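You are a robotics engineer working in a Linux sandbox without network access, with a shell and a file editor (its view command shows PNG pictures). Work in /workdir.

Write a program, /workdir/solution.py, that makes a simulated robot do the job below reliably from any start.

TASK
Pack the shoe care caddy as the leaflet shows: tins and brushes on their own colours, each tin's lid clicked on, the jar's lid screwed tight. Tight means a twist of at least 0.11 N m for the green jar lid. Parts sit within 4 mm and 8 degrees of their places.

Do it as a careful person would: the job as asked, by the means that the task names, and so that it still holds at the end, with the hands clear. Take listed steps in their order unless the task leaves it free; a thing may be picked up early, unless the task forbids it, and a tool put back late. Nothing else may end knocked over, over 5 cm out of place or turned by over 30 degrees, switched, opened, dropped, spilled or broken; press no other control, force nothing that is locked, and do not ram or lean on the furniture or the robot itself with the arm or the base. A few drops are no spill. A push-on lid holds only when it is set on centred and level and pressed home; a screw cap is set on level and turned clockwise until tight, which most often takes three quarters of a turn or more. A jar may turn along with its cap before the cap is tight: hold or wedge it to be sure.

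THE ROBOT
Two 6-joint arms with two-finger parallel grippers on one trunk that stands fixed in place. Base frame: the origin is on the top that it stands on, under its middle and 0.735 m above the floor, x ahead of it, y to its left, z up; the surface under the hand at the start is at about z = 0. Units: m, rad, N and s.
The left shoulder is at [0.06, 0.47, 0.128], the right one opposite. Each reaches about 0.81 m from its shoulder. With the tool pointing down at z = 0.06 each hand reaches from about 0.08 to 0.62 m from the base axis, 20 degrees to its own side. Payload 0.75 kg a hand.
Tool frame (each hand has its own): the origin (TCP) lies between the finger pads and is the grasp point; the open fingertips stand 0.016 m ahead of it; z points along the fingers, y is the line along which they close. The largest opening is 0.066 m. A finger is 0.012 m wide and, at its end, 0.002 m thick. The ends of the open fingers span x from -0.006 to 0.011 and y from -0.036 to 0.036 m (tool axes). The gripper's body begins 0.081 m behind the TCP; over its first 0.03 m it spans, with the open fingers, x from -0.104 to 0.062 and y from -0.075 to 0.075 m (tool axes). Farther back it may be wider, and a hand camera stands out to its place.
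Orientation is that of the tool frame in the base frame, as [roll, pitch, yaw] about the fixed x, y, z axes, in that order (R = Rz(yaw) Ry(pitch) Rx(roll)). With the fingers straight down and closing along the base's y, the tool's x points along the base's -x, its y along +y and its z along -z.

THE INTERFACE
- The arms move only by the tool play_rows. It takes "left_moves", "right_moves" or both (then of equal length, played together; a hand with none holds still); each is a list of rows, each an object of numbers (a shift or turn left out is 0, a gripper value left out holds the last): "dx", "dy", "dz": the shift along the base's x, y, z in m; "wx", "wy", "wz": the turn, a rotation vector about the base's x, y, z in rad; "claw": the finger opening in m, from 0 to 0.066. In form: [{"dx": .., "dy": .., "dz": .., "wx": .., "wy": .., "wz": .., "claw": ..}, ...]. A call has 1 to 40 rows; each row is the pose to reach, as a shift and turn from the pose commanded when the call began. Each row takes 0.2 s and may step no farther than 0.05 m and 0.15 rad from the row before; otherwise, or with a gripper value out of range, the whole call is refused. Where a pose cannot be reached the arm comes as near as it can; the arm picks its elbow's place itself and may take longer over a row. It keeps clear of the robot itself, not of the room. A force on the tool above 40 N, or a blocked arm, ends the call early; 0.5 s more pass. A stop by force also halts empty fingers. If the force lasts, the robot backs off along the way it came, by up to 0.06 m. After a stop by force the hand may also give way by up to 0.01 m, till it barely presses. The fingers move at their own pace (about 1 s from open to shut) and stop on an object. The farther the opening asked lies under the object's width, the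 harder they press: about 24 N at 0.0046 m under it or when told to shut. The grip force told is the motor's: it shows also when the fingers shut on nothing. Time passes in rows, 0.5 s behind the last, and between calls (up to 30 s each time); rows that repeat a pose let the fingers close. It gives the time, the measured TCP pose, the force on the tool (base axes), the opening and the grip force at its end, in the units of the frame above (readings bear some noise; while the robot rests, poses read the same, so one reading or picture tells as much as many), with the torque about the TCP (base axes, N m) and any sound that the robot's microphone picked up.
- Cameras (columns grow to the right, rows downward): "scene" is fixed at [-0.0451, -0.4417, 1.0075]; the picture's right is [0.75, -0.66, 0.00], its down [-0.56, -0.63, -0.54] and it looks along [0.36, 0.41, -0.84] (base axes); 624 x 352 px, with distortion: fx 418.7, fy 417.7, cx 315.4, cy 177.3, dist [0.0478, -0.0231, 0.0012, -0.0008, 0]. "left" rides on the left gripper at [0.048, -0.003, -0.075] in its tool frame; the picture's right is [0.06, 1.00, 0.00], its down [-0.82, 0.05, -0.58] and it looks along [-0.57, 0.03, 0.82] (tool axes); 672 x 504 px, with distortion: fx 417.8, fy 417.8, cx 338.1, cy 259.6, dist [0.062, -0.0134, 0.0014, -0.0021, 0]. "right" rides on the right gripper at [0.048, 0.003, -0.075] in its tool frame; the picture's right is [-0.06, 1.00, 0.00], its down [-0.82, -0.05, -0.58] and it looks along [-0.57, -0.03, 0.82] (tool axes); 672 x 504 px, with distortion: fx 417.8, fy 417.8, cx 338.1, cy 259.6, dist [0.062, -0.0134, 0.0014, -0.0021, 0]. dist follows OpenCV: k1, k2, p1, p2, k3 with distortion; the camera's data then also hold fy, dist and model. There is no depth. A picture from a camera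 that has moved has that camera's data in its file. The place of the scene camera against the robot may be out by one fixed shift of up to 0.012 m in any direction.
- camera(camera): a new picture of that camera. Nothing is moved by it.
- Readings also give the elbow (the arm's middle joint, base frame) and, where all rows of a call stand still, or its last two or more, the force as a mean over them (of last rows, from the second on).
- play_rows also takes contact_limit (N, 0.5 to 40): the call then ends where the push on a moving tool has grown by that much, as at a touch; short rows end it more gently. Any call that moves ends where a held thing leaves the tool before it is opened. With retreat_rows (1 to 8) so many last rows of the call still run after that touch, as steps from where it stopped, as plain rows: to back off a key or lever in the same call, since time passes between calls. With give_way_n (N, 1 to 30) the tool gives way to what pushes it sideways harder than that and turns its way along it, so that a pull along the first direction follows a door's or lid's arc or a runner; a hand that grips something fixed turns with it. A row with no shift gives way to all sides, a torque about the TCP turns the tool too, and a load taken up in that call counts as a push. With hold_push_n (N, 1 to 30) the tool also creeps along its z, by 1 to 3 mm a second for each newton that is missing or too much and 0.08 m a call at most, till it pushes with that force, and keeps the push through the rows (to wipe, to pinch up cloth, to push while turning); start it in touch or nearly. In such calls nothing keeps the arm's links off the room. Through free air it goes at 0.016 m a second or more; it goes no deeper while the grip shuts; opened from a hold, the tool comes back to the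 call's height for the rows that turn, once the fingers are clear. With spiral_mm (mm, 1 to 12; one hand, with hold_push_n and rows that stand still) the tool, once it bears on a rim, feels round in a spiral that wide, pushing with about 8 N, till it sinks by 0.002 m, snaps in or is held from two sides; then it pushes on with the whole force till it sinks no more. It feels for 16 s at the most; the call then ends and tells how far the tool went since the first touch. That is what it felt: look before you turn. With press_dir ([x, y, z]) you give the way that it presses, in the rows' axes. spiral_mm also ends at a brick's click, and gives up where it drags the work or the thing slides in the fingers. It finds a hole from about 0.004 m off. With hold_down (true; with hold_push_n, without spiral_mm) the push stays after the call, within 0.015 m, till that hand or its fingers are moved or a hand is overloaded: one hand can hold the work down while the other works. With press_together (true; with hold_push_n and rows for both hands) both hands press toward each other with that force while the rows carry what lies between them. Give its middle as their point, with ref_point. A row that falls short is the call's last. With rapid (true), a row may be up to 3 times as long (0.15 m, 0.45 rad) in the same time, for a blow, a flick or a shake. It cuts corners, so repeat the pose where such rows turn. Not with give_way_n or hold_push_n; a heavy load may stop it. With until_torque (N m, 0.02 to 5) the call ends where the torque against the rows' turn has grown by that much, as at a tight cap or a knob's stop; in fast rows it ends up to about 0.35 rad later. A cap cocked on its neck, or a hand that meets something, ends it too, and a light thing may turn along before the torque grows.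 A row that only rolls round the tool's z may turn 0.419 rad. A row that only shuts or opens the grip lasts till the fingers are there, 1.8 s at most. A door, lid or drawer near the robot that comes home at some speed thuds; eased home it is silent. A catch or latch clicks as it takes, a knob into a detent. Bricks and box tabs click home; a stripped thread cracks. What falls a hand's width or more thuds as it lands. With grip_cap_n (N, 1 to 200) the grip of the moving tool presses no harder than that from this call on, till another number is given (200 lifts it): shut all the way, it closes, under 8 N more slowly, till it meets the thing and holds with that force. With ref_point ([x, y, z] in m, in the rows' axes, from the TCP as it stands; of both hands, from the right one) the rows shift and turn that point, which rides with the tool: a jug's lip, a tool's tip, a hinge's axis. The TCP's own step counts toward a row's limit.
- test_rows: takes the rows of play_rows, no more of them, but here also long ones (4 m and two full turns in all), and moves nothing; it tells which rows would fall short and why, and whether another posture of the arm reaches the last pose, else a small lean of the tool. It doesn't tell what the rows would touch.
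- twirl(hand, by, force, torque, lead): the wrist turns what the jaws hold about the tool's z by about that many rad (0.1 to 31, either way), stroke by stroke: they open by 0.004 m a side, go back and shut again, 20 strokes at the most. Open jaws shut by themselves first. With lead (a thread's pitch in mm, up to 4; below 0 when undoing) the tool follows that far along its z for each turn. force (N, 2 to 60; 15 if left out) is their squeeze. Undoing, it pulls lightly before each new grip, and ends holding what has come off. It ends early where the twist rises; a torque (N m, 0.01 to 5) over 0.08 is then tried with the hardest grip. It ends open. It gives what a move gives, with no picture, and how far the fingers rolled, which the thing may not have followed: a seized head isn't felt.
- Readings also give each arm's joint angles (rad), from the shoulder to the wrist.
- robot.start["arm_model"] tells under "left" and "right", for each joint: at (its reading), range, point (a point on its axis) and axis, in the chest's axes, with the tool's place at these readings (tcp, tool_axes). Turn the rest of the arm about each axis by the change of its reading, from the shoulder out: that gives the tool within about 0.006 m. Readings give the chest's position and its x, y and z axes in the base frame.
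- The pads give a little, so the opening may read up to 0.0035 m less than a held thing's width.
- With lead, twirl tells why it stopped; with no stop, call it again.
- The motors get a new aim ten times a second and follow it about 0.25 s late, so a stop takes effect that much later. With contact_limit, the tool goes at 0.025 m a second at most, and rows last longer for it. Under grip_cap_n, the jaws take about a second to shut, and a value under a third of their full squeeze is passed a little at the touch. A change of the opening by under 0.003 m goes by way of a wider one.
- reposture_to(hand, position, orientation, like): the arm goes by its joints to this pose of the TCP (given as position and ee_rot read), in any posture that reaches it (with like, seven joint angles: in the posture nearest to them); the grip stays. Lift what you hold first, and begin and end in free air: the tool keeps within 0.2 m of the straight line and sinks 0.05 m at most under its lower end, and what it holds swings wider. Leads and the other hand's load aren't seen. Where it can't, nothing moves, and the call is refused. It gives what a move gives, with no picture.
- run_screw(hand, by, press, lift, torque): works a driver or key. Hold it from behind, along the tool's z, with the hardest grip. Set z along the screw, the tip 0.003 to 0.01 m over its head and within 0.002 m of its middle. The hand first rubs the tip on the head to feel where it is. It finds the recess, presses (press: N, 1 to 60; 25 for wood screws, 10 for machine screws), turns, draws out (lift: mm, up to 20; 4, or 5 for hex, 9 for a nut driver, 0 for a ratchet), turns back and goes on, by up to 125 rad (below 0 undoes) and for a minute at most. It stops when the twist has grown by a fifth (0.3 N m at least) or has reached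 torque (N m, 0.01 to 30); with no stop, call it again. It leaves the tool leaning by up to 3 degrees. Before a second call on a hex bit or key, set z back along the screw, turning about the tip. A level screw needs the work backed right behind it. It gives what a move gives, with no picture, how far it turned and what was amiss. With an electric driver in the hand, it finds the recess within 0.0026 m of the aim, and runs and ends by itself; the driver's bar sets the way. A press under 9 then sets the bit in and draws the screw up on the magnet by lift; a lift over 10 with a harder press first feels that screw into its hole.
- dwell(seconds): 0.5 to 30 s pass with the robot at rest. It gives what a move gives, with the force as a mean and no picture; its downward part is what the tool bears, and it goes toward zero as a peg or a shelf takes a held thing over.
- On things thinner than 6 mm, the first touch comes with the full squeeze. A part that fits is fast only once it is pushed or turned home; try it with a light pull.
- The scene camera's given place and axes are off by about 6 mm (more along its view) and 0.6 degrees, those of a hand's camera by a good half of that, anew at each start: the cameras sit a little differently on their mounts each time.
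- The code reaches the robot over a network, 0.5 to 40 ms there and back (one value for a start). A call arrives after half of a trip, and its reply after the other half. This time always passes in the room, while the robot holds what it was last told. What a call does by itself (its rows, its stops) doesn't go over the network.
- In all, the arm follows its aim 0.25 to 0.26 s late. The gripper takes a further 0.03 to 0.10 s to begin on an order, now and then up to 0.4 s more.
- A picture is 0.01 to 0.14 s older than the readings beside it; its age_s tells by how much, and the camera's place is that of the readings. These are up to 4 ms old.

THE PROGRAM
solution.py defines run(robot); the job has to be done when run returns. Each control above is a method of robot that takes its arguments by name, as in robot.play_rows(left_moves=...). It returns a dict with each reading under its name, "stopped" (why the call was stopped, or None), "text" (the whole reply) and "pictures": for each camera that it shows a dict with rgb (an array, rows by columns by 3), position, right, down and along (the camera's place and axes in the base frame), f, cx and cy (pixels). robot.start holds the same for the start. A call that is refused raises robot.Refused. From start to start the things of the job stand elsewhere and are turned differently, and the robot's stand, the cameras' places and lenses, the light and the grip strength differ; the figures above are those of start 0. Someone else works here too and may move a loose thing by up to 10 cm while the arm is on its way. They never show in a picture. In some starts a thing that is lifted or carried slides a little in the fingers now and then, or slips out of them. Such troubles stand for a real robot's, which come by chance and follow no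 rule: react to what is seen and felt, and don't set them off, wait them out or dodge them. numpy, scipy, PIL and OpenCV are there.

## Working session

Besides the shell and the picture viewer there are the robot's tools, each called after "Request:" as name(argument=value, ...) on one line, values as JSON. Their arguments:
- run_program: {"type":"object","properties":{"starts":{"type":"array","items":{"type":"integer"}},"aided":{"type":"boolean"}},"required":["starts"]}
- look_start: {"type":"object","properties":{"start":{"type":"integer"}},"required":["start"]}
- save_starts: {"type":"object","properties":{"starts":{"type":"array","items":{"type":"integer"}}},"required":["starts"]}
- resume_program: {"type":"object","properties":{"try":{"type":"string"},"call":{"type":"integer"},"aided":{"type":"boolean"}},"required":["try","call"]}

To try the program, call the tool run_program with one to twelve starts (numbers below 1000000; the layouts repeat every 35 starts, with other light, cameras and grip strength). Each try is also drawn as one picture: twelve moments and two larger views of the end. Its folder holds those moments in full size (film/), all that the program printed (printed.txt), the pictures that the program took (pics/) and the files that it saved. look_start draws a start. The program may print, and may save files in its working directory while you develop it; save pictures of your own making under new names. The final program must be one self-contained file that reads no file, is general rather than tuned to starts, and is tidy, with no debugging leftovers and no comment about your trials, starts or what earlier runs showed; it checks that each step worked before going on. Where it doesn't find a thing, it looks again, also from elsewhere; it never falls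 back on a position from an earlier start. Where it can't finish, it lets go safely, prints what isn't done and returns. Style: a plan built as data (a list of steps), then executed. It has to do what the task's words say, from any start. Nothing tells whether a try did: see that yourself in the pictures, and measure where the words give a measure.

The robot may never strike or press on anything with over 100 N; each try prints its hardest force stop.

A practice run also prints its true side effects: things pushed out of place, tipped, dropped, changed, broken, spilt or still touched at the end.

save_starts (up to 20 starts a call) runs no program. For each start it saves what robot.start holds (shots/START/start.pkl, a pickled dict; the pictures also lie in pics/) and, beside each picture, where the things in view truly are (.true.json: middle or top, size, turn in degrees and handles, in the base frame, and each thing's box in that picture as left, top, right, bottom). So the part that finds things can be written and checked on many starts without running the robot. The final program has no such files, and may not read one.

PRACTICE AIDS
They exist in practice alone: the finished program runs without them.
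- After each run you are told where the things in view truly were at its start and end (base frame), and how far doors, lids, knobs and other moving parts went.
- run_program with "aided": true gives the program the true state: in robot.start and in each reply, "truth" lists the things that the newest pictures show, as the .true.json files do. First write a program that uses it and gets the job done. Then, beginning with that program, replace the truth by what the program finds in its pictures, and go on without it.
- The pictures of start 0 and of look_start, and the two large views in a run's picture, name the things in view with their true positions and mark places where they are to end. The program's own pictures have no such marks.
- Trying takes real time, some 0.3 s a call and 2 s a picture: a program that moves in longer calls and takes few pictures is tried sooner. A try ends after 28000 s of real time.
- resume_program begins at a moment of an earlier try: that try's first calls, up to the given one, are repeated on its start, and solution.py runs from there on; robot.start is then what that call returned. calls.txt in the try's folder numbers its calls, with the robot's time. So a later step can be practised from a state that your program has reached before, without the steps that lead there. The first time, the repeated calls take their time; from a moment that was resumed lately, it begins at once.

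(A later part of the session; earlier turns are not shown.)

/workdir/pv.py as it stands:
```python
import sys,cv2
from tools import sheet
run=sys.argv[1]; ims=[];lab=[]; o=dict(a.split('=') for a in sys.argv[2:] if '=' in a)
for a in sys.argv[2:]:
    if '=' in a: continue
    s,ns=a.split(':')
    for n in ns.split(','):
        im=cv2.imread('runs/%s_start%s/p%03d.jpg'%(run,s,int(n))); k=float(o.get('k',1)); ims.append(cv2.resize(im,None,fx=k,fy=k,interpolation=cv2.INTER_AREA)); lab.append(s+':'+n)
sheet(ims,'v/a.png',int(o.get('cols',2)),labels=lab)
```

```bash
cd /workdir && cat src/i_job.py
```

```text
# ---------------------------------------------------------------- the job

POKE = pose(np.array([2.8, 0, 28.7]) * MM, tool_axes())
TIGHT = 0.11
WRIST_FRICTION = 0.05
ATTEMPTS = 5
REVIEW = [(0, -60, 0.27, 25, 30), (30, -60, 0.27, 80, 35)]


class Packer(Handler):
    """The steps of the job."""

    def named(self, name):
        return next(thing for thing in self.things if thing.name == name)

    def find(self, thing):
        self.locate([thing])
        if thing.frame is None:
            raise Trouble(thing.name + ' is not to be found')
        thing.frame = squared(thing.kind, thing.frame)

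    def move(self, thing, leg):
        arm, width, tool, stop, cost = leg
        note('LEG', thing.name, arm.side, cost, 'from', at(thing.frame) * 1e3, 'z', tool[:3, 2] * 100, 'to', 'home' if stop is None else at(stop) * 1e3)
        self.take(arm, thing, width, tool)
        self.set_down(arm, *((thing.entry, thing.depth) if stop is None else (stop, 0)))
        self.let_go(arm)
        if stop is None:
            self.confirm(thing)

    def confirm(self, thing):
        """Whether a thing is at home; if one close look says no, it is looked at from other sides."""
        if thing.frame is None or not self.at_home(thing):
            thing.lose()
            self.find(thing)
        thing.packed = self.at_home(thing)
        return thing.packed

    def set_aside(self, thing):
        leg = self.first_leg(thing, aside=True)
        if leg is None:
            raise Trouble(thing.name + ' cannot be set aside')
        self.move(thing, leg)

    def make_room(self, thing):
        """Sets aside the nearest thing that bars the way to this one."""
        others = [other for other in self.things[1:] if other is not thing and other.frame is not None and not other.fast]
        for other in sorted(others, key=lambda other: size(at(other.frame) - at(thing.frame)) + 0.1 * other.packed)[:5]:
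            frame, other.frame = other.frame, None
            freed = self.first_leg(thing) is not None
            other.frame = frame
            if freed and self.first_leg(other, aside=True) is not None:
                return self.set_aside(other)
        thing.lose()
        raise Trouble(thing.name + ' is out of reach')

    def stranded(self, order):
        """The things that are best set aside now, as those before them will stand in the way."""
        def cost(thing, aside):
            leg = self.first_leg(thing, aside) if thing.frame is not None else None
            return np.inf if leg is None else leg[-1]

        frames, later = [thing.frame for thing in order], []
        for thing in order:
            later.append(cost(thing, False))
            thing.frame = thing.home
        for thing, frame in zip(order, frames):
            thing.frame = frame
        return [thing for thing, worst in zip(order, later) if worst > 3 and cost(thing, True) + 1 < worst]

    def place(self, thing):
        """Gets a thing to its place, by as many legs as it takes."""
        for _ in range(5):
            self.find(thing)
            thing.packed = self.at_home(thing)
            if thing.packed:
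                return
            leg = self.first_leg(thing)
            if leg is None:
                self.make_room(thing)
            else:
                self.move(thing, leg)
        raise Trouble(thing.name + ' does not stay in its place')

    def reach(self, lid, grip, opening, wound=False):
        """Brings the arm that suits it best to a pose at a lid, if asked with the wrist wound back."""
        options = [self.costs(arm, lid, lid.frame[None], 0.02, grip[None], np.array([opening])) for arm in self.arms]
        arm, (cost, tools) = min(zip(self.arms, options), key=lambda option: option[1][0].min())
        if not np.isfinite(cost).all():
            raise Trouble(lid.name + ' is out of reach')
        tool = tools[0, 0]
        if wound:
            tool = tool @ pose(axes=about(Z, arm.limits[5, 0] + 0.3 - arm.solve(tool)[5]))
        self.approach(arm, lid, tool, opening)
        return arm

    def click(self, lid):
        """Presses a lid home with the shut fingertips."""
        arm = self.reach(lid, POKE, 0.0)
        for force in (8, 14, 20):
            if 'snap' not in arm.sounds:
                arm.press(force)
                note('press', force, arm.sounds)
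        self.withdraw(arm, lid)
        if not lid.fast:
            lid.lose()
            lid.fast = self.confirm(lid) and lid.frame[2, 3] < lid.home[2, 3] + 0.5 * MM
        if not lid.fast:
            raise Trouble(lid.name + ' has not clicked on')

    def screw(self, lid):
        """Turns a lid clockwise, stroke by stroke, until it is down on the jar and takes the torque."""
        grip, opening = lid.kind.grips[lid.kind.grips[:, 2, 2].argmin()], gape(lid.kind.widths[0], LEAVING)
        for _ in range(5):
            lid.frame = pose(at(lid.frame))
            arm = self.reach(lid, grip, opening, wound=True)
            arm.claw(0, grip_cap_n=12)
            torque = arm.twist(0.6 * MM, TIGHT + 2 * WRIST_FRICTION)
            note('twisted', arm.reply['stopped'], arm.q[5], '%.3f' % torque, arm.opening * 1e3, at(arm.tool()) * 1e3)
            arm.claw(opening, grip_cap_n=200)
            lid.frame = shifted(lid.frame, -min(2 * MM, lid.frame[2, 3] - lid.home[2, 3] + THREAD) * Z)
            self.withdraw(arm, lid)
            if not self.confirm(lid):
                break
            lid.fast = torque > TIGHT + WRIST_FRICTION and lid.home[2, 3] - lid.frame[2, 3] > THREAD - 2 * MM
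            if lid.fast:
                return
        raise Trouble(lid.name + ' is not tight')

    def recover(self):
        """Frees the hands after a mishap: puts down what is held, else opens and backs off."""
        for arm in self.arms:
            thing = arm.held
            if thing is not None and arm.gripping:
                self.put_away(arm)
            elif thing is not None:
                arm.held, thing.last_seen = None, arm.tool() @ arm.grip
                arm.claw(gape(max(arm.width, arm.opening), LEAVING))
            if self.gaps(arm, arm.q, hand_balls(arm.opening)).min() < 0.012:
                self.glide(arm, arm.tool() @ pose(-0.03 * Z))

    def review(self):
        """Looks over the caddy; what is not seen in its place is no longer counted as packed."""
        views = self.tour(REVIEW)
        covered = [thing.under for thing in self.things if thing.packed]
        for thing in self.things:
            near = facing(views, thing.shape, thing.frame) if thing.packed and thing not in covered else []
            if near:
                seen = Sighting(near, thing.shape, thing.frame, spread(2 * MM, 0.04), self.screens(thing))
                note('review', thing, near[0], seen, thing.frame)
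                thing.frame = seen.frame
                if seen.share < 0.3 or not self.at_home(thing):
                    thing.lose()

    def done(self, action, name):
        thing = self.named(name)
        return thing.packed and (action == 'place' or thing.fast)

    def ready(self, action, name):
        thing = self.named(name)
        return thing.packed if action != 'place' else thing.under is None or thing.under.packed

    def attempt(self, action, *arguments):
        """Does something; if that goes wrong, frees the hands again. Returns whether it worked."""
        try:
            self.tried = []
            action(*arguments)
            return True
        except Trouble as trouble:
            note('TROUBLE', trouble)
        for _ in range(6):
            self.shunned, self.tried = self.shunned + self.tried, []
            try:
                self.recover()
                return False
            except Trouble as trouble:
                note('RECOVER FAILED', trouble)
        raise Trouble('a hand cannot be freed')

    def execute(self, plan):
        order = [self.named(name) for action, name in plan if action == 'place']
        self.attempt(self.locate, self.things, self.survey())
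        note('found')
        for thing in self.stranded(order):
            self.attempt(self.set_aside, thing)
        failures, reviewed = dict.fromkeys(plan, 0), False
        while True:
            steps = [step for step in plan if not self.done(*step) and self.ready(*step) and failures[step] < ATTEMPTS]
            if steps:
                action, name = steps[0]
                note('STEP', action, name)
                failures[action, name] += 0.5 if self.attempt(getattr(self, action), self.named(name)) else 1
                reviewed = False
            elif reviewed:
                break
            else:
                reviewed = True
                self.attempt(self.review)


# The leaflet's steps, in its order.
PLAN = [('place', 'first dauber'), ('place', 'second dauber'), ('place', 'horn'),
        ('place', 'eraser'), ('place', 'stick'),
        ('place', 'black brush'), ('place', 'beige brush'),
        ('place', 'red tin'), ('place', 'blue tin'), ('place', 'yellow tin'),
        ('place', 'red lid'), ('click', 'red lid'),
        ('place', 'blue lid'), ('click', 'blue lid'),
        ('place', 'yellow lid'), ('click', 'yellow lid'),
        ('place', 'jar'), ('place', 'jar lid'), ('screw', 'jar lid')]


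def run(robot):
    packer = Packer(robot)
    note('packer', packer)
    try:
        packer.execute(PLAN)
    except Trouble as trouble:
        print('Stopped:', trouble)
    for arm in packer.arms:
        try:
            packer.park(arm)
        except Trouble as trouble:
            print('The', arm.side, 'arm is not parked:', trouble)
    for step in PLAN:
        if not packer.done(*step):
            print('Not done:', *step)
```

```bash
cd /workdir && cat src/d_models.py src/c1_room.py
```

```text
# ---------------------------------------------------------------- what stands on the table

MAT_TOP, DECK_TOP, RACK_TOP = 8 * MM, 31 * MM, 54 * MM

MAT = Part('mat', slab(0, 319.3, 879.3, x=9), slab(8, 319.3, 879.3, x=9))
CADDY = Shape(
    MAT, Part('wood', slab(5, 194, 320), slab(31, 194, 320)),
    Part('wood', slab(25, 44, 320, x=75), slab(54, 44, 320, x=75)),
    mark('red', disc(31, 51.5, -59, 115)), mark('blue', disc(31, 51.5, -59, 40)),
    mark('yellow', disc(31, 51.5, -59, -35)), mark('wood', slab(31, 45.6, 45.6, 0, -59, -115)),
    mark('black', slab(31, 36.2, 114.4, 0, 11, 78)), mark('cream', slab(31, 36.2, 114.4, 0, 11, -78)),
    mark('hole', disc(54, 27.4, 75, -126)), mark('hole', slab(54, 21.4, 41.4, 0, 75, -60)),
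    mark('hole', slab(54, 7.4, 24.8, 0, 75, 8)), mark('hole', disc(54, 14.2, 75, 70)),
    mark('hole', disc(54, 14.2, 75, 128)), spacing=7 * MM)
BARE_CADDY = Shape(*CADDY.parts[1:], spacing=4 * MM)
BARE_CADDY.edges = BARE_CADDY.edges[BARE_CADDY.edges[:, 2] > MAT_TOP + MM]

TABLE = Shape(Part('table', slab(-30, 802, 1205, x=-9, y=2.5), slab(0, 802, 1205, x=-9, y=2.5)), spacing=0.1)
WALLS = Shape(Part('table', slab(0, 1200, 200, y=705), slab(900, 1200, 200, y=705)),
              Part('table', slab(0, 200, 1600, x=492), slab(900, 200, 1600, x=492)), spacing=0.2)
LEAFLET = Shape(Part('any', slab(0, 194, 422, x=284), slab(266, 8, 422, x=284)), spacing=0.05)
FOG = Shape(Part('any', slab(-200, 700, 1200, x=40), slab(0, 700, 1200, x=40)), spacing=0.2)
POLE = Shape(Part('any', disc(0, 84), disc(650, 84), disc(650, 84, x=-200)), spacing=0.1)
PEDESTAL = Shape(Part('any', *(slab(z, *sides) for z in (0, 25) for sides in ((204, 90), (90, 204)))),
                 Part('any', disc(0, 150), disc(100, 150)), spacing=0.1)


# ---------------------------------------------------------------- the loose things

PAD = np.array([3.0, 0.0, 10.0]) * MM
LENS = np.array([48.0, 0.0, -75.0]) * MM
ROUND = 24
STANDOFF, TAKING, LEAVING = 0.045, 0.008, 0.004
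UPRIGHT, OVERTURNED, ON_SIDE = np.eye(3), about(X, np.pi), about(X, np.pi / 2)
ON_EDGE = about(Y, np.pi / 2)


def gape(width, room):
    """How far the fingers open round a width."""
    return np.minimum(width + 2 * room, WIDE)


def foot_in_view(shape, tool):
    """The share of a held thing's lowest edge that the hand camera sees, and not end on."""
    foot, eye = shape.edges[shape.edges[:, 2] < 1.6 * MM, :3], carry(tool, LENS[None])[0]
    rays = carry(inverse(tool), foot) - LENS
    shown = np.abs(np.arctan2(-rays[:, 0], rays[:, 2]) - 34 * DEG) < 27 * DEG
    return (shown & ~shape.hides(foot, eye) & (size(unit(eye - foot)[:, :2]) > 5 * DEG)).mean()


def hand_fits(shape, tool, width):
    """Whether the hand can shut on a thing at this pose, and back off it with the fingers a little open."""
    def room(opening, backs):
        hand = hand_balls(opening)
        return (shape.height(carry(tool @ pose(-np.outer(backs, Z)), hand[:, :3])) - hand[:, 3]).min()

    return room(width + 2 * MM, [0]) > -0.6 * MM and room(gape(width, LEAVING), np.arange(5 * MM, STANDOFF, 5 * MM)) > 2 * MM


def flipped(axis, height):
    """Half a turn about an axis through a point so many mm up a thing."""
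    return shifted(pose(axes=about(axis, np.pi)) @ pose(-height * MM * Z), height * MM * Z)


class Kind:
    """A sort of thing: its shape, how many turns about its z leave it the same, how it can lie and be held.

    A pinch is a point in it (y and z), the axis along which the fingers close, the width there (mm) and a cost.
    Let go at the tilt of `topple`, it tips onto its foot. Turned by `flip`, it looks much the same.
    """

    def __init__(self, shape, turns, rests, pinches, topple=None, flip=None, pad=PAD):
        self.shape, self.turns, self.rests, self.topple, self.flip = shape, turns, np.array(rests), topple, flip
        self.twins = pose(axes=about(Z, np.arange(turns) * 2 * np.pi / turns))
        self.lows = (self.rests[:, None] @ axes_of(self.twins))[:, :, 2].reshape(-1, 3)
        grips = []
        for y, z, closing, width, cost in pinches:
            ahead = -Y if closing[2] else -Z
            for side in (closing, -closing)[:1 + (turns % 2 or closing is Z)]:
                for pitch in np.arange(-180, 180, 15) * DEG:
                    axes = about(side, pitch) @ np.stack([np.cross(side, ahead), side, ahead], 1)
                    tool = pose(np.array([0, y, z]) * MM - axes @ pad, axes)
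                    outward = axes[:, 2] @ unit(np.array([0, y, z]) * MM - shape.middle)
                    if outward < 0.1 and hand_fits(shape, tool, width * MM):
                        grips.append((tool, width * MM, cost + (foot_in_view(shape, tool) < 0.1) * (z / 50) ** 2))
        self.grips, self.widths, self.costs = map(np.array, zip(*grips))


def tin(colour):
    shape = Shape(Part(colour, disc(0, 50), disc(22, 50)), mark(colour + ' wax', disc(22, 46.5)))
    return Kind(shape, ROUND, [UPRIGHT, OVERTURNED, ON_SIDE], [(0, 18.5, Y, 50, 0), (0, 4, Y, 50, 1)],
                flip=flipped(X, 11))


def tin_lid(colour):
    shape = Shape(Part(colour, disc(0, 53.6), disc(9, 53.6), disc(10, 52)),
                  mark(colour, disc(10, 46.5)), mark(colour, disc(10, 43.5)))
    return Kind(shape, ROUND, [UPRIGHT], [(0, 8.7, Y, 53.6, 0), (0, 10.5, Y, 53.6, 0.6)])


def brush(back, bristles):
    levels = [(18.4, 4), (19.6, 1.2), (22.5, 0.1), (28, 0.1), (31, 0.85), (33.2, 2.9), (34, 5.6)]
    shape = Shape(Part(back, *(slab(z, 120 - 2 * inset, 40 - 2 * inset, 6.6 - inset) for z, inset in levels)),
                  Part(bristles, slab(0, 111, 32.8), slab(19, 111, 32.8)), spacing=4 * MM)
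    return Kind(shape, 2, [UPRIGHT, OVERTURNED, ON_SIDE],
                [(0, 27, Y, 40, 0), (0, 10, Y, 33, 1), (12, 17, Z, 34, 1)], about(X, 28 * DEG))


LABEL = np.array([[22, y, z] for y in (-17, 17) for z in (12.7, 32.7)])
JAR = Kind(Shape(Part('white', *(slab(z, 44 - 2 * inset, 44 - 2 * inset, 4 - inset)
                                 for z, inset in ((0, 3.3), (1, 1), (3.5, 0), (34.5, 0), (36.7, 1), (37.7, 3.2)))),
                 Part('white', disc(30, 34), disc(48.2, 34), disc(49, 32.4)),
                 *(mark('label', LABEL @ about(Z, k * np.pi / 2).T, about(Z, k * np.pi / 2) @ -X) for k in range(4))),
           4, [UPRIGHT, OVERTURNED, ON_SIDE],
           [(0, 26, Y, 44, 0), (0, 12, Y, 44, 1)] + [(0, 47, about(Z, k * np.pi / 8) @ Y, 34, 0.6) for k in range(4)])
JAR_LID = Kind(Shape(Part('green', disc(0, 41), disc(14, 41))), ROUND, [UPRIGHT], [(0, 10, Y, 41, 0)], pad=PAD * Z)
STICK = Kind(Shape(Part('teal', disc(0, 26), disc(51, 26)), Part('white', disc(51, 26), disc(76, 26), disc(78, 22.8))),
             ROUND, [UPRIGHT, ON_SIDE], [(0, 58, Y, 26, 0)])
ERASER = Kind(Shape(Part('grey', *(slab(z, 40 - 2 * inset, 20 - 2 * inset, 2 - inset)
                                   for z, inset in ((0, 1.4), (0.6, 0.4), (2, 0), (56, 0), (57.4, 0.4), (58, 1.4)))),
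                    Part('purple', slab(16, 40.4, 20.4, 1.5), slab(52, 40.4, 20.4, 1.5))),
              2, [UPRIGHT, ON_SIDE, ON_EDGE], [(0, 46, Y, 20, 0), (0, 46, X, 40, 0.1)], flip=flipped(X, 34))
DAUBER = Kind(Shape(Part('beech', disc(0, 12), disc(0.6, 13), disc(71, 13)),
                    Part('beech', disc(70.2, 12.7), disc(78, 23), disc(85, 23)),
                    Part('bristle', disc(85, 20.2), disc(102.2, 26), disc(104, 8))),
              ROUND, [UPRIGHT, about(X, 86.4 * DEG)], [(0, 52.5, Y, 13, 0), (0, 97, Y, 25, 0.1)])
HORN = Kind(shell('orange', 3, [(0, 11.3, 1), (40, 11.6, 1.2), (54.5, 13, 2.2), (72, 16.5, 3.9), (85, 19, 5.5),
                                (105.4, 19, 5.3), (116.2, 13.8, 2.7), (120, 7, 0.5)]),
            1, [UPRIGHT, about(X, 89 * DEG), about(X, -92 * DEG)],
            [(0, 95, X, 38, 0), (7.5, 95, X, 38, 0.5), (-4, 95, X, 38, 0.5), (0, 100, Y, 6, 2)], flip=flipped(Z, 0))
BLOCK = Kind(Shape(Part('beech', slab(0, 45, 165), slab(30, 45, 165)), mark('hole', disc(30, 14.3, y=55)),
                   mark('hole', disc(30, 14.3)), mark('hole', slab(30, 7.4, 24.8, y=-55)), spacing=5 * MM),
             1, [UPRIGHT], [(0, 25, X, 45, 0)])


class Thing:
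    """A loose thing: where it is, if known, and where it belongs: in a pocket with this rim, or on another thing."""

    def __init__(self, name, kind, place=(0, 0, 0), rim=0, turn=0, lean=0, under=None):
        self.name, self.kind, self.shape, self.lean, self.under = name, kind, kind.shape, lean * DEG, under
        self.place, self.depth = pose(np.array(place) * MM, about(Z, turn * DEG)), (rim - place[2]) * MM
        self.frame, self.last_seen, self.packed, self.fast = None, None, False, False

    @property
    def home(self):
        if self.under is None or not self.under.packed:
            return self.place
        return shifted(self.place, (at(self.under.frame) - at(self.place)).clip(-MM, MM) * [1, 1, 0])

    @property
    def entry(self):
        """The pose in which it is let go: at home, or leaning away from the rack to leave the hand room."""
        return nudge(self.home, [0, 0, self.shape.high[1] * np.sin(self.lean), 0, -self.lean, 0])

    def lose(self):
        """Gives up its pose; it is to be looked for there first, or at home if it was near that."""
        if self.frame is not None:
            self.last_seen = self.home if size(at(self.frame) - at(self.home)) < 0.02 else self.frame
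        self.frame, self.packed, self.fast = None, False, False


def parts_list():
    jar = Thing('jar', JAR, (-59, -115, 22), 31)
    things = [Thing('block', BLOCK),
              Thing('first dauber', DAUBER, (75, 128, 22), 54), Thing('second dauber', DAUBER, (75, 70, 22), 54),
              Thing('horn', HORN, (75, 8, 22), 54, 90), Thing('eraser', ERASER, (75, -60, 22), 54, 90),
              Thing('stick', STICK, (75, -126, 22), 54),
              Thing('black brush', brush('black', 'soot'), (11, 78, 22), 31, 90, 8),
              Thing('beige brush', brush('beech', 'tan'), (11, -78, 22), 31, 90, 3),
              jar, Thing('jar lid', JAR_LID, (-59, -115, 64.5), 71, under=jar)]
    for colour, y in (('red', 115), ('blue', 40), ('yellow', -35)):
        things.append(Thing(colour + ' tin', tin(colour), (-59, y, 22), 31))
        things.append(Thing(colour + ' lid', tin_lid(colour), (-59, y, 37.5), 44, under=things[-1]))
    return things
# ---------------------------------------------------------------- keeping clear

def finger_section(back):
    """Corners of a finger's cross-section, so many mm back from its tip; y counts from the jaw's face."""
    return np.array([[x, y, 16.7 - back] for x in (-2.3 - 0.35 * back, 7.9 + 0.2 * back)
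                     for y in (0.5 + 0.1 * back, 2.2 + 0.45 * back)])


def finger_balls(back):
    low, high = finger_section(back)[[0, 3]]
    radius = 0.57 * (high - low)[1]
    return [[x, (low + high)[1] / 2, low[2], radius] for x in np.linspace(low[0] + radius / 2, high[0] - radius / 2, 3)]


FINGER = [np.vstack([finger_section(0), finger_section(52)]) * MM,
          np.vstack([finger_section(50)] + [slab(z, 56, 25, x=1.5, y=17.5) for z in (-46, -56)]) * MM]
FINGER_BALLS = np.vstack([finger_balls(back) for back in (0.5, 4, 8, 13, 20, 29, 40, 52)]
                         + [[[-13, 19, -50, 16], [16, 19, -50, 16], [-6, 19, -68, 16], [8, 19, -68, 16]]]) * MM
PALM_BALLS = np.array([[x, y, -90, 23] for x in (-12, 10) for y in range(-63, 64, 21)]
                      + [[48, 0, -85, 23], [-13, 0, -115, 38], [-62, 0, -124, 28], [-92, 0, -114, 36],
                         [0, 0, -155, 40], [0, 0, -200, 44]]) * MM
ARM_RADII = np.r_[[0.056] * 4, [0.045] * 5]
ROOMY = 0.03
GUARD = [(0.113, -0.065), (0.084, -0.01)]
LEVERS = np.array([0.5, 0.5, 0.4, 0.22, 0.22, 0.12])


def hand_balls(opening):
    finger = FINGER_BALLS + [0, opening / 2, 0, 0]
    return np.vstack([finger, finger * [1, -1, 1, 1], PALM_BALLS])


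def body_balls(arm, q, hand):
    """Centres (pose, ball, xyz) and radii of the balls that wrap an arm and the given ones at its tool."""
    q = np.atleast_2d(q) + arm.model.offsets
    tool, elbow, wrist = chain(q)
    corner = about(Z, q[:, 0]) @ about(Y, q[:, 1]) @ Z * UPPER_ARM[2]
    links = [0.6 * corner, 0.8 * corner, corner, elbow] + list(np.linspace(elbow, wrist, 7)[1:-1])
    centres = np.concatenate([carry(tool, hand[:, :3]), np.stack(links, 1)], 1) + arm.model.base
    return centres.astype(np.float32), np.r_[hand[:, 3], ARM_RADII].astype(np.float32)


def gaps_to(bodies, centres, radii):
    """For each pose and each body (a shape and its pose): the room left to the balls, up to ROOMY."""
    gaps = np.full((len(centres), len(bodies)), ROOMY)
    low, high = (np.moveaxis(centres + side * (radii[:, None] + ROOMY), -1, 0).copy() for side in (-1, 1))
    least, most = low.min((1, 2)), high.max((1, 2))
    for index, (shape, frame) in enumerate(bodies):
        back = inverse(frame)
        for part in shape.solids:
            corners = carry(frame, part.corners)
            start, end = corners.min(0), corners.max(0)
            if (start > most).any() or (end < least).any():
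                continue
            near = low[2] < end[2]
            for axis in (0, 1):
                near &= (low[axis] < end[axis]) & (high[axis] > start[axis])
            poses, which = np.nonzero(near)
            np.minimum.at(gaps[:, index], poses, part.height(carry(back, centres[poses, which])) - radii[which])
    return gaps


def gap_between(centres, radii, other_centres, other_radii):
    """For each pose: the room left to one set of balls that stands still."""
    gaps = np.full(len(centres), ROOMY)
    middle = other_centres.mean(0)
    reach = (size(other_centres - middle) + other_radii).max() + ROOMY
    poses, which = np.nonzero(size(centres - middle) - radii < reach)
    if len(poses):
        apart = (cdist(centres[poses, which], other_centres) - other_radii).min(1) - radii[which]
        np.minimum.at(gaps, poses, apart)
    return gaps


def guard_gap(q, hand):
    """For each pose: the room left before the robot bars the hand from its pedestal, which it does by its readings."""
    centres = carry(chain(np.atleast_2d(q))[0], hand[:, :3])
    gaps = [np.maximum(size(centres[..., :2]) - radius, centres[..., 2] - top) for radius, top in GUARD]
    return (np.min(gaps, 0) - hand[:, 3]).min(1).clip(None, ROOMY)


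def strain(arm, q):
    """How ill a posture suits fine work: near a joint's end, a straight elbow or a straight wrist; inf if barred."""
    room = np.minimum(q - arm.limits[:, 0], arm.limits[:, 1] - q).min(-1)
    true = q + arm.model.offsets
    margins = np.stack([room - 0.03, true[..., 2] - 0.4, true[..., 4] - 0.2], -1)
    cost = (np.maximum(1 - margins / [0.15, 0.45, 0.5], 0) ** 2).sum(-1) + 0.25 * true[..., 3] ** 2
    return np.where((margins > 0).all(-1), cost, np.inf)


def stride(first, second):
    """Roughly how far the hand or any corner of it travels between two postures."""
    return size((second - first) * LEVERS)


def through(stops, step):
    """Joint angles along straight runs between stops, without the first."""
    return np.vstack([np.linspace(start, end, int(stride(start, end) / step) + 2)[1:]
                      for start, end in zip(stops, stops[1:])])
```

```bash
cd /workdir && cat src/g_cell.py
```

```text
# ---------------------------------------------------------------- the work cell

# Sights for the right hand, mirrored for the left: x and y of the aim (mm), distance (m), heading and tilt (degrees).
SURVEY = [(0, 0, 0.38, 20, 30), (0, 0, 0.33, 90, 30), (0, -80, 0.3, -20, 25), (0, -50, 0.3, 50, 50),
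          (-120, -100, 0.3, 130, 25), (0, -200, 0.36, -70, 25), (130, -50, 0.3, 60, 25), (-110, -400, 0.37, 0, 10),
          (170, -400, 0.36, 0, 25), (-90, -420, 0.36, -115, 30), (-200, -120, 0.34, 40, 5), (120, -370, 0.33, -60, 20)]
SWEEP = [(x, y, 0.28, heading, 20) for x, heading in ((-280, 120), (-120, -90), (60, -40), (240, 0))
         for y in (-70, -260, -450) if x < 200 or y < -100]


class Cell:
    """The two arms, what is known of the room around them, and moving and looking in it."""

    def __init__(self, robot):
        self.robot = robot
        self.arms = [Arm(robot, side) for side in ('left', 'right')]
        self.things = parts_list()
        self.tried, self.shunned, self.landmark = [], [], CADDY

    def other(self, arm):
        return self.arms[arm is self.arms[0]]

    def furniture(self):
        feet = [arm.model.base * [1, 1, 0] for arm in self.arms]
        return [(shape, np.eye(4)) for shape in (TABLE, WALLS, LEAFLET, CADDY)] \
            + [(POLE, pose(np.mean(feet, 0) - 0.06 * X))] + [(PEDESTAL, pose(foot)) for foot in feet]

    def standing(self, without=None):
        return [(thing.shape, thing.frame) for thing in self.things if thing.frame is not None and thing is not without]

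    def screens(self, without=None):
        """What may hide a thing."""
        return [(LEAFLET, np.eye(4)), (CADDY, pose(-0.5 * MM * Z))] + self.standing(without)

    def missing(self):
        return [thing for thing in self.things if thing.frame is None and all(arm.held is not thing for arm in self.arms)]

    def fog(self):
        """The layer in which a loose thing may stand where it is not known to."""
        held = [arm.held for arm in self.arms]
        tops = [thing.shape.high[2] for thing in self.things[1:] if not thing.packed and thing not in held]
        return FOG, pose((max(tops, default=0) + MAT_TOP) * Z)

    # ------------------------------------------------------------ moving

    def gaps(self, arm, q, hand, without=None, extra=(), parked=False):
        """Room left at each posture: to each body, to the other arm and to the robot's guard."""
        centres, radii = body_balls(arm, q, hand)
        other = self.other(arm)
        other_centres, other_radii = body_balls(other, other.rest if parked else other.q, hand_balls(WIDE))
        return np.c_[gaps_to(self.furniture() + self.standing(without) + list(extra), centres, radii),
                     gap_between(centres, radii, other_centres[0], other_radii), guard_gap(q, hand)]

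    def escape(self, arm, q, hand, dice):
        """Short steps from a posture that gain room first and height next, picked from random ones."""
        way = [q]
        for _ in range(9):
            steps = way[-1] + 0.02 * unit(dice.normal(size=(150, 6))) / LEVERS
            merit = 4 * self.gaps(arm, steps, hand).min(1) + at(arm.tool(steps))[:, 2] - 0.02 * strain(arm, steps)
            way.append(steps[merit.argmax()])
        return way

    def route(self, arm, goal, hand):
        """A clear way by the joints to a posture: up, across above the fog, and down; None if there is none."""
        start, dice = arm.q, np.random.default_rng(0)
        needed = np.minimum(self.gaps(arm, [start, goal], hand) - 2 * MM, 0.02)

        def clear(path):
            past = np.minimum(stride(path[:, None], np.array([start, goal])), 0.1)
            least = (needed + 0.15 * np.maximum(past - 0.02, 0)[..., None]).min(1)
            return (self.gaps(arm, path, hand) >= np.minimum(least, margin)).all()

        def ways_out(q):
            tool = arm.tool(q)
            ways = [[q], [q, q - [0, 0.2, 0, 0, 0, 0]], [q, q - [0, 0.3, 0.25, 0, 0, 0]]]
            ways += [[q, *arm.line(tool, shifted(tool, rise * Z), 0.05)] for rise in (0.03, 0.06, 0.1, 0.15)]
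            if margin < 0.018:
                way = self.escape(arm, q, hand, dice)
                ways += [way[:3], way[:5], way[:7], way]
            ways += [way + [end] for way in ways[::2] for end in (np.r_[q[0], arm.rest[1:]], arm.rest)]
            return [way for way in ways if np.isfinite(strain(arm, np.array(way[1:]).reshape(-1, 6))).all()
                    and clear(through([q] + way, 0.01))]

        for margin in (0.018, 0.015, 0.01, 0.005):
            ups, downs = ways_out(start), ways_out(goal)
            pairs = sorted(((up, down[::-1]) for up in ups for down in downs),
                           key=lambda pair: stride(np.vstack(pair)[1:], np.vstack(pair)[:-1]).sum())
            for up, down in pairs:
                across = through([up[-1], down[0]], 0.012)
                above = len(across) < 4 or gaps_to([self.fog()], *body_balls(arm, across, hand)).min() > 0.01
                if above and clear(across):
                    return through(up + down, 0.03)
        return None

    def hand(self, arm, opening=None):
        """Balls round the gripper and what it holds."""
        hand, thing = hand_balls(arm.opening if opening is None else opening), arm.held
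        if thing is None:
            return hand
        points = carry(arm.grip, thing.shape.edges[::len(thing.shape.edges) // 80 + 1, :3])
        return np.vstack([hand, np.c_[points, np.full(len(points), MM)]])

    def travel(self, arm, goal, claw=None):
        path = self.route(arm, goal, self.hand(arm, max(claw or 0, arm.opening))) if np.isfinite(goal).all() else None
        if path is None:
            raise Trouble('no clear way')
        arm.drift = np.eye(4)
        stopped = arm.follow(path, claw=claw)
        if stopped:
            raise Trouble(stopped)

    def glide(self, arm, tool, step=6 * MM, **options):
        """Moves the tool along a straight line, as far as the arm reaches."""
        path = arm.line(arm.tool(), tool, step)
        path = path[np.logical_and.accumulate(np.isfinite(path).all(1))]
        stopped = len(path) and arm.follow(path, **options)
        if stopped:
            raise Trouble(stopped)

    def park(self, arm):
        if stride(arm.q, arm.rest) > 0.03:
            self.travel(arm, arm.rest)

    # ------------------------------------------------------------ looking

    def vantage(self, arm, target, distance, heading, tilt):
        """A free posture from which the hand camera sees the target about as wished; None if there is none."""
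        grid = np.mgrid[-9:9, -2:3, -1:3].reshape(3, -1).T
        headings, tilts = (heading + 20 * grid[:, 0]) * DEG, (tilt + 10 * grid[:, 1]) * DEG
        ray = axes_of(arm.model.mount) @ unit([0, -0.12, 1])
        axes = tool_axes(headings, tilts - np.arctan2(-ray[0], ray[2]))
        offsets = at(arm.model.mount) + np.outer(distance + 0.04 * grid[:, 2], ray)
        q = arm.solve(pose(target - np.einsum('nij,nj->ni', axes, offsets), axes))
        cost = strain(arm, q) + grid ** 2 @ [0.25, 0.3, 0.3]
        order = np.argsort(cost)[:max(np.isfinite(cost).sum(), 1)]
        extra = [self.fog()] if self.missing() else []
        free = order[self.gaps(arm, np.nan_to_num(q[order]), hand_balls(WIDE), extra=extra).min(1) > 0.02]
        return q[free[0]] if len(free) and np.isfinite(cost[free[0]]) else None

    def snap(self, arm):
        """Takes a picture, and learns from the caddy in it where the camera is."""
        picture = arm.ask('camera', camera=arm.side)['pictures'][arm.side]
        expected, doubt = arm.model.expect(arm.q)
        view = View(picture, expected)
        tool = expected @ inverse(arm.model.mount)
        view.block([carry(tool, (corners + Y * arm.opening / 2) * [1, side, 1]) for corners in FINGER for side in (1, -1)])
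        if arm.gain is None:
            arm.gain = view.first_gain()
        view.read_colours(arm.gain)
        slopes = view.slopes(np.tile(view.rays(view.centre) * 0.3 + at(expected), (2, 1)), np.eye(2), at(expected))
        blur = np.sqrt(np.trace(slopes @ doubt @ slopes.T))
        others = self.standing() + ([(arm.held.shape, tool @ arm.grip)] if arm.held else [])
        coarse = blur > 4 and self.landmark is CADDY
        for attempt in range(4 if coarse else 1):
            frame = np.eye(4)
            if coarse:
                frame = climb(lambda frames: colour_match(view, CADDY, frames, 1500)[0], frame, doubt * (1 + attempt),
                              at(expected), 12, 200)[1]
            frame, known, share = fit_edges([view], self.landmark, frame, 2 * doubt + spread(0.4 * MM, 0.002), others,
                                            at(expected), (12, 8, 8, 5, 3, 2, 2)[int(blur < 2):])
            if share > (0.75 if coarse else 0.6):
                view.eye = inverse(frame) @ expected
                arm.model.learn(arm.q, view.eye, known)
                break
        view.arm, view.share = arm, share
        arm.drift = view.eye @ inverse(arm.model.expect(arm.q)[0])
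        return view

    def touched(self):
        """A touch may slide the caddy on its mat, so from now on the mat is no guide to it."""
        self.landmark = BARE_CADDY
        for arm in self.arms:
            arm.model.loosen()

    def look(self, arm, without=None):
        """A view with all known things but one entered; those that have plainly left their place are given up."""
        view = self.snap(arm)
        searching = not (arm.held or without)
        view.furnish(self.furniture(), searching)
        known = [thing for thing in self.things if thing.frame is not None and thing is not without]
        for thing in sorted(known, key=lambda thing: size(at(thing.frame) - at(view.eye))):
            odds, cells = colour_odds(view, thing.shape, thing.frame)
            if searching and not thing.packed and cells > 1.5e5 * thing.shape.reach ** 2 and odds < -0.8 * cells:
                thing.lose()
            else:
                view.expect(thing.shape, thing.frame)
        return view

    def inspect(self, sights):
        """Views from these sights (arm, target, distance, heading, tilt), as far as they can be had."""
        views = []
        for arm, *sight in sights:
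            self.park(self.other(arm))
            q = self.vantage(arm, *sight)
            if q is not None and self.route(arm, q, hand_balls(WIDE)) is not None:
                self.travel(arm, q, WIDE)
                views.append(self.look(arm))
        return views

    def tour(self, sights):
        return self.inspect([(arm, np.array([x, y * side, 30]) * MM, distance, heading * side, tilt)
                             for arm, side in zip(self.arms, (-1, 1)) for x, y, distance, heading, tilt in sights])

    def around(self, place, distance, turns):
        """Views of a place from several sides, by the nearer arm."""
        arm = min(self.arms, key=lambda arm: size(place - arm.model.base))
        heading = np.arctan2(*(place - arm.model.base)[1::-1]) / DEG
        return self.inspect([(arm, place, distance, heading + turn, 25) for turn in turns])

    def survey(self):
        """Gets to know both arms and their cameras' colours, and takes first views of the whole table."""
        views = self.tour(SURVEY)
        for arm in self.arms:
            own = [view for view in views if view.arm is arm]
            if len(arm.model.sights) < 4:
                raise Trouble('the caddy is not in sight')
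            arm.gain = matched_gain(own)
            for view in own:
                view.read_colours(arm.gain)
                view.furnish(self.furniture(), True)
        return views

    def recognise(self, views, least, count):
        """Enters the missing things that the views bear out; returns the best doubtful sighting of each kind."""
        found = [(sighting, kind) for kind in dict.fromkeys(thing.kind for thing in self.missing())
                 for sighting in sightings(views, kind, self.screens(), count)]
        found += [(sighting, thing.kind) for thing in self.missing() if thing.last_seen is not None
                  for sighting in sightings_near(views, thing.shape, thing.last_seen, self.screens())]
        doubtful = {}
        for sighting, kind in sorted(found, key=lambda entry: -entry[0].merit):
            thing = next((thing for thing in self.missing() if thing.kind is kind), None)
            odds = sum(colour_odds(view, kind.shape, sighting.frame)[0] for view in sighting.views)
            if thing is None or odds < 0.6 * sighting.odds * sighting.cells:
                continue
            if sighting.merit < least:
                doubtful.setdefault(kind, sighting)
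                continue
            thing.frame = sighting.frame
            for view in views:
                view.expect(thing.shape, thing.frame)
        return [sighting for kind, sighting in doubtful.items() if any(thing.kind is kind for thing in self.missing())]

    def locate(self, wanted, views=()):
        """Looks for missing things: where they last were, then all over the table, closer at each hint."""
        views = list(views)
        hints = [thing.last_seen for thing in wanted if thing.frame is None and thing.last_seen is not None]
        tours = [lambda: [view for hint in hints for view in self.around(at(hint) * [1, 1, 0], 0.3, (-50, 50))],
                 lambda: self.tour(SWEEP), lambda: self.tour(SURVEY)]
        for tour in tours:
            if all(thing.frame is not None for thing in wanted):
                return
            views += tour()
            self.recognise(views, 1.05, 3)
            for sighting in self.recognise(views, 0.9, 4):
                if sighting.merit > 0.4:
                    views += self.around(at(sighting.frame), 0.24, (-60, 40))
            self.recognise(views, 0.75, 6)
```

```bash
cd /workdir && cat nl.sh; grep -n "STEP place horn" runs/023*/*38*/notes.txt | head; ls runs/ | tail -3; ./nl.sh 023:38 150 200 . 210
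```

```text
#!/bin/bash
# nl.sh run:start from to [regex] : notes between call numbers
awk -v a=$2 -v b=$3 '$1>=a && $1<=b' runs/${1%%:*}_start${1##*:}/notes.txt | grep -E "${4:-.}" | sed 's/  */ /g; s/^ //; s/^\([0-9]*\) [0-9]* /\1 /; s/\[ /[/g; s/ \]/]/g' | cut -c1-${5:-150}
023_start52
023_start71
023_start99
151 refit p35 second dauber cad 0.99 sh 0.67 od 2.56 move [-0.6 -0.1 0. 28.3 -10.3 396.9] err [-0.3 -0.3 0.4] tilt 0/0
151 STEP place horn
151 LEG horn right 2.54 from [94.5 -340.7 12.4] z [74. -0. -67.3] to home
154 refit p36 horn cad 0.00 sh 0.96 od 2.91 move [-0.1 -1.4 0. -0.4 -1.4 -6.1] err [0. -1.1 0.3] tilt 3/2
156 at grip [-1.1 0.8 -0.5 1.8 1. 3.4]
157 closed 36.50 38.00 33.20
160 held p37 horn cad 0.82 sh 0.51 od 2.63 move [-4.3 -2.1 -1.2 -28.3 36.2 -24.3] err [-2.3 -1.7 2.6] tilt 3/2
162 held p38 horn cad 0.81 sh 0.38 od 2.67 move [1. -0.2 0.3 -4.4 -8.1 -11.] err [-1.7 0.3 -0.3] tilt 1/2
162 lower 38.00 miss [-1.2 1.1 -32.7 6.7 7.2 5.9] arm [0.2 -0.8 -5.7]
164 held p39 horn cad 0.78 sh 0.46 od 2.62 move [-0.5 -1.4 0.2 -14.8 3.6 -10.7] err [-1.2 -0.3 -1.] tilt 1/2
164 lower 27.00 miss [1. 1.1 -32. 12.2 -4.1 12.7] arm [-0.5 0.4 0.]
165 STOPPED stopped in row 6 (right hand): the held thing left the tool; the commanded pose is now the measured one
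165 TROUBLE stopped in row 6 (right hand): the held thing left the tool; the commanded pose is now the measured one
166 STEP place horn
172 TROUBLE horn is out of reach
172 STEP place horn
176 TROUBLE horn is out of reach
176 STEP place horn
180 TROUBLE horn is out of reach
180 STEP place horn
184 TROUBLE horn is out of reach
184 STEP place eraser
184 LEG eraser right 0.79 from [-137.1 -154.1 8.2] z [13.8 21.8 -96.6] to home
187 refit p40 eraser cad 0.99 sh 0.98 od 2.39 move [0.1 0.2 0.1 0.5 0.7 2.6] err [0. 0.1 0.3] tilt 0/0
189 at grip [-0.2 -1. 0.2 3.2 -5. -4.2]
190 closed 38.90 40.00 32.80
193 held p41 eraser cad 0.99 sh 0.95 od 1.91 move [-1.4 -0. -0.1 -2.4 3.1 0.7] err [-0.4 0.3 1.2] tilt 2/2
195 held p42 eraser cad 0.99 sh 0.95 od 1.99 move [-0.1 -0. -0. -1.8 1. -0.3] err [-0.2 0.3 1.8] tilt 0/1
195 lower 38.00 miss [0.1 -2.5 -36.8 -5.1 3.1 -3.9] arm [-0.1 2.5 -1.2]
197 held p43 eraser cad 0.98 sh 0.92 od 1.97 move [-0. 0. -0. 0.5 -0. -0.1] err [-0.4 0.5 1.3] tilt 0/1
197 lower 27.00 miss [-0.8 0.4 -33.3 -4. 4.2 2.9] arm [0.8 -0.4 0.]
199 held p44 eraser cad 0.98 sh 0.93 od 1.98 move [-0. -0. 0. -0.8 -0. -0.] err [-0.3 0.1 1.4] tilt 0/0
199 lower 27.00 miss [-1.1 1.1 -33.4 -1.8 6.1 5.] arm [1.1 -1. 0.]grep: runs/023*/*38*/notes.txt: No such file or directory
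```

```bash
cd /workdir && ./nl.sh 023:39 105 130 . 190; echo; ./nl.sh 023:71 120 148 . 190; echo; ./nl.sh 023:44 190 230 . 190
```

```text
106 held p17 second dauber cad 0.94 sh 0.48 od 2.46 move [-0.4 -0.8 0.4 -17.2 10. 1.7] err [-0.1 1. 0.1] tilt 0/2
106 lower 27.00 miss [-2.1 -0.6 -32.1 7.3 2.3 0.] arm [2.5 1.3 0.]
108 held p18 second dauber cad 1.00 sh 0.49 od 2.57 move [0.8 1.9 0.4 29.8 -15.1 -1.3] err [0.7 2.1 0.8] tilt 2/0
108 lower 27.00 miss [-0.1 -2. -27.8 -35.6 18.3 0.] arm [-0.7 0.1 0.]
110 held p19 second dauber cad 1.00 sh 0.51 od 2.57 move [0.5 0.6 0.1 7.6 -7.1 0.7] err [0.8 2. 0.6] tilt 3/0
110 down [-1.1 -3.4 -12.7 -46.9 23.4 0.]
112 held p20 second dauber cad 0.98 sh 0.52 od 2.61 move [-0.4 -0.1 0.1 -1.5 6.1 -1.9] err [0.2 2. 0.9] tilt 3/0
112 down [-1.2 -3.7 -0.9 -52.6 19.4 0.]
115 refit p21 second dauber cad 0.83 sh 0.70 od 2.27 move [-0.9 -4.1 0.2 -45.9 17.5 -0.2] err [0.2 0.3 1.2] tilt 0/0
115 STEP place horn
115 LEG horn right 2.64 from [94.2 -340.3 12.5] z [73.9 0.3 -67.4] to home
118 refit p22 horn cad 0.00 sh 0.97 od 2.87 move [1.7 -0. 0. -1.3 -1.2 -3.4] err [1.7 0.3 0.4] tilt 3/2
120 at grip [-0.6 -0.4 -1.5 -2.1 2.1 -1.8]
121 closed 36.40 38.00 32.70
123 STOPPED stopped in row 9 (right hand): the held thing left the tool; the commanded pose is now the measured one
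123 TROUBLE stopped in row 9 (right hand): the held thing left the tool; the commanded pose is now the measured one
124 STEP place horn
129 TROUBLE horn is out of reach
129 STEP place horn

121 held p22 second dauber cad 0.91 sh 0.75 od 0.70 move [0.1 0.3 1.6 2.9 0.2 0.8] err [-0.3 -0.1 0.8] tilt 2/2
123 held p23 second dauber cad 0.92 sh 0.78 od 1.17 move [0. 0. -0. 0.5 0. -0.1] err [0.6 -0.5 0.8] tilt 0/0
123 lower 38.00 miss [-0.6 0.5 -34.8 -0.4 -0.1 0.] arm [0.5 -0.5 -3.2]
125 held p24 second dauber cad 0.94 sh 0.73 od 1.06 move [0.2 -0.3 -0. -2.9 -2.6 0.2] err [0.1 0.2 1.1] tilt 0/0
125 lower 27.00 miss [-0.2 1.1 -29.1 6.6 3.3 0.] arm [-0. -0.9 0.]
127 held p25 second dauber cad 0.86 sh 0.75 od 1.12 move [0.2 -0.2 0.1 -2.6 -2.6 -0.] err [0.7 -0.4 0.3] tilt 1/0
127 down [0.1 0.9 -11.3 9.1 4.4 0.]
129 held p26 second dauber cad 0.84 sh 0.77 od 1.24 move [-0.6 0.3 1.1 2.8 5.4 -0.3] err [0.8 0.1 0.1] tilt 1/0
129 down [0. 0.4 -0.1 9.9 4.7 0.]
132 refit p27 second dauber cad 0.97 sh 0.72 od 2.45 move [0. -0.1 0.4 1.3 -1.2 0.8] err [0.7 -0.1 0.5] tilt 1/0
132 STEP place horn
132 LEG horn right 2.23 from [94.4 -339.9 12.4] z [73.8 0.9 -67.4] to home
135 refit p28 horn cad 0.00 sh 0.94 od 2.92 move [-1. -0.6 0. -1.5 -1.1 -15.7] err [-0.8 -0.1 0.3] tilt 3/2
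138 at grip [-0.7 -0.6 -0.6 -3.3 1. 1.4]
139 closed 36.50 38.00 30.30
141 STOPPED stopped in row 8 (right hand): the held thing left the tool; the commanded pose is now the measured one
141 TROUBLE stopped in row 8 (right hand): the held thing left the tool; the commanded pose is now the measured one
142 STEP place horn
147 TROUBLE horn is out of reach
147 STEP place horn

190 held p49 horn cad 0.80 sh 0.81 od 2.96 move [-2.1 -0.2 0.1 -1.5 21. 0.3] err [-0.5 -0.1 -1.5] tilt 2/2
190 down [-3.9 -0.5 -30.6 -26. 31.3 -8.8]
192 held p50 horn cad 0.84 sh 0.76 od 2.95 move [-0.2 0. -0.1 0.4 2.2 -0.1] err [0.2 -0.7 -1.9] tilt 0/0
192 lower 38.00 miss [0.1 -0.5 -41.1 -2.4 3.4 0.5] arm [0.1 0.4 3.3]
194 held p51 horn cad 0.84 sh 0.81 od 2.95 move [0.2 0. -0.1 -0.2 -1.3 -0.3] err [0.2 -0.1 -1.2] tilt 0/1
194 lower 27.00 miss [0.6 0.2 -23.8 1.1 -1. 1.8] arm [-0.8 -0.2 -0.]
196 held p52 horn cad 0.97 sh 0.86 od 2.93 move [0.2 0.1 0.6 1.2 -3.6 -3.5] err [-0.6 0.2 -1.1] tilt 0/0
196 down [0.8 1.1 -2.9 3.6 5.6 3.9]
198 held p53 horn cad 0.99 sh 0.88 od 2.94 move [-0. 0.1 0.7 1.5 -2.1 -0.5] err [0. -0.3 -0.2] tilt 1/0
198 down [0.6 0.9 0.1 -7.1 14.6 7.8]
201 refit p54 horn cad 0.82 sh 1.00 od 2.96 move [0.5 0.3 0.5 -4.5 -7.7 2.3] err [0.1 0.3 0.4] tilt 1/0
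201 STEP place eraser
201 LEG eraser right 6.62 from [184.1 -348.9 10.3] z [-0. 0. -100.] to [-265.1 -134.5 10.2]
204 refit p55 eraser cad 0.00 sh 0.80 od 1.92 move [1.5 0.2 0.1 0. 0.7 0.5] err [1.3 -0.1 0.4] tilt 90/90
206 at grip [-1.2 -0.1 0.9 2.5 -0.5 -1.3]
207 closed 38.80 40.00 32.70
208 STOPPED stopped in row 13 (right hand): the held thing left the tool; the commanded pose is now the measured one
208 TROUBLE stopped in row 13 (right hand): the held thing left the tool; the commanded pose is now the measured one
209 STEP place eraser
214 LEG eraser right 7.77 from [197.9 -346.1 11.8] z [-0.7 -2.5 -100.] to [-265.1 -134.5 10.2]
216 refit p56 eraser cad 0.00 sh 0.90 od 1.96 move [0.6 -0.4 -1.5 25.4 -6. -7.8] err [1.1 -0.2 0.3] tilt 90/90
220 at grip [0.3 0.2 -1.4 -2. -0.5 0.3]
221 closed 38.80 40.00 32.80
224 held p57 eraser cad 0.00 sh 0.96 od 2.05 move [0.5 0.4 -4.5 51.4 -86. -4.2] err [1.3 0.1 -0.4] tilt 83/84
226 held p58 eraser cad 0.00 sh 0.92 od 2.01 move [0.1 0. 0.1 -0.2 -0.3 0.3] err [0.8 -0.7 -0.] tilt 89/89
226 lower 6.00 miss [-3.9 2. -4.5 6.2 16.6 -12.5] arm [3.9 -2. -1.6]
228 held p59 eraser cad 0.00 sh 0.92 od 2.01 move [-0. -0. -0.1 0.5 0.3 -0.5] err [0.7 -0.9 -0.3] tilt 90/90
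228 lower 6.00 miss [0.3 -0.1 -5.6 -1.4 -1.9 1.4] arm [-0.3 0.1 -0.4]
230 held p60 eraser cad 0.00 sh 0.94 od 2.01 move [0.1 0. 0. -0.5 -1.1 1.] err [0.9 -0.7 -0.3] tilt 90/90
230 lower -1.50 miss [0.1 -0.4 0.5 -2.6 0.4 1.8] arm [-0.2 0.3 0.]
```

```bash
cd /workdir && python3 pv.py 023 38:36,37,38,39 cols=2 k=1
```

```text
(no output)
```

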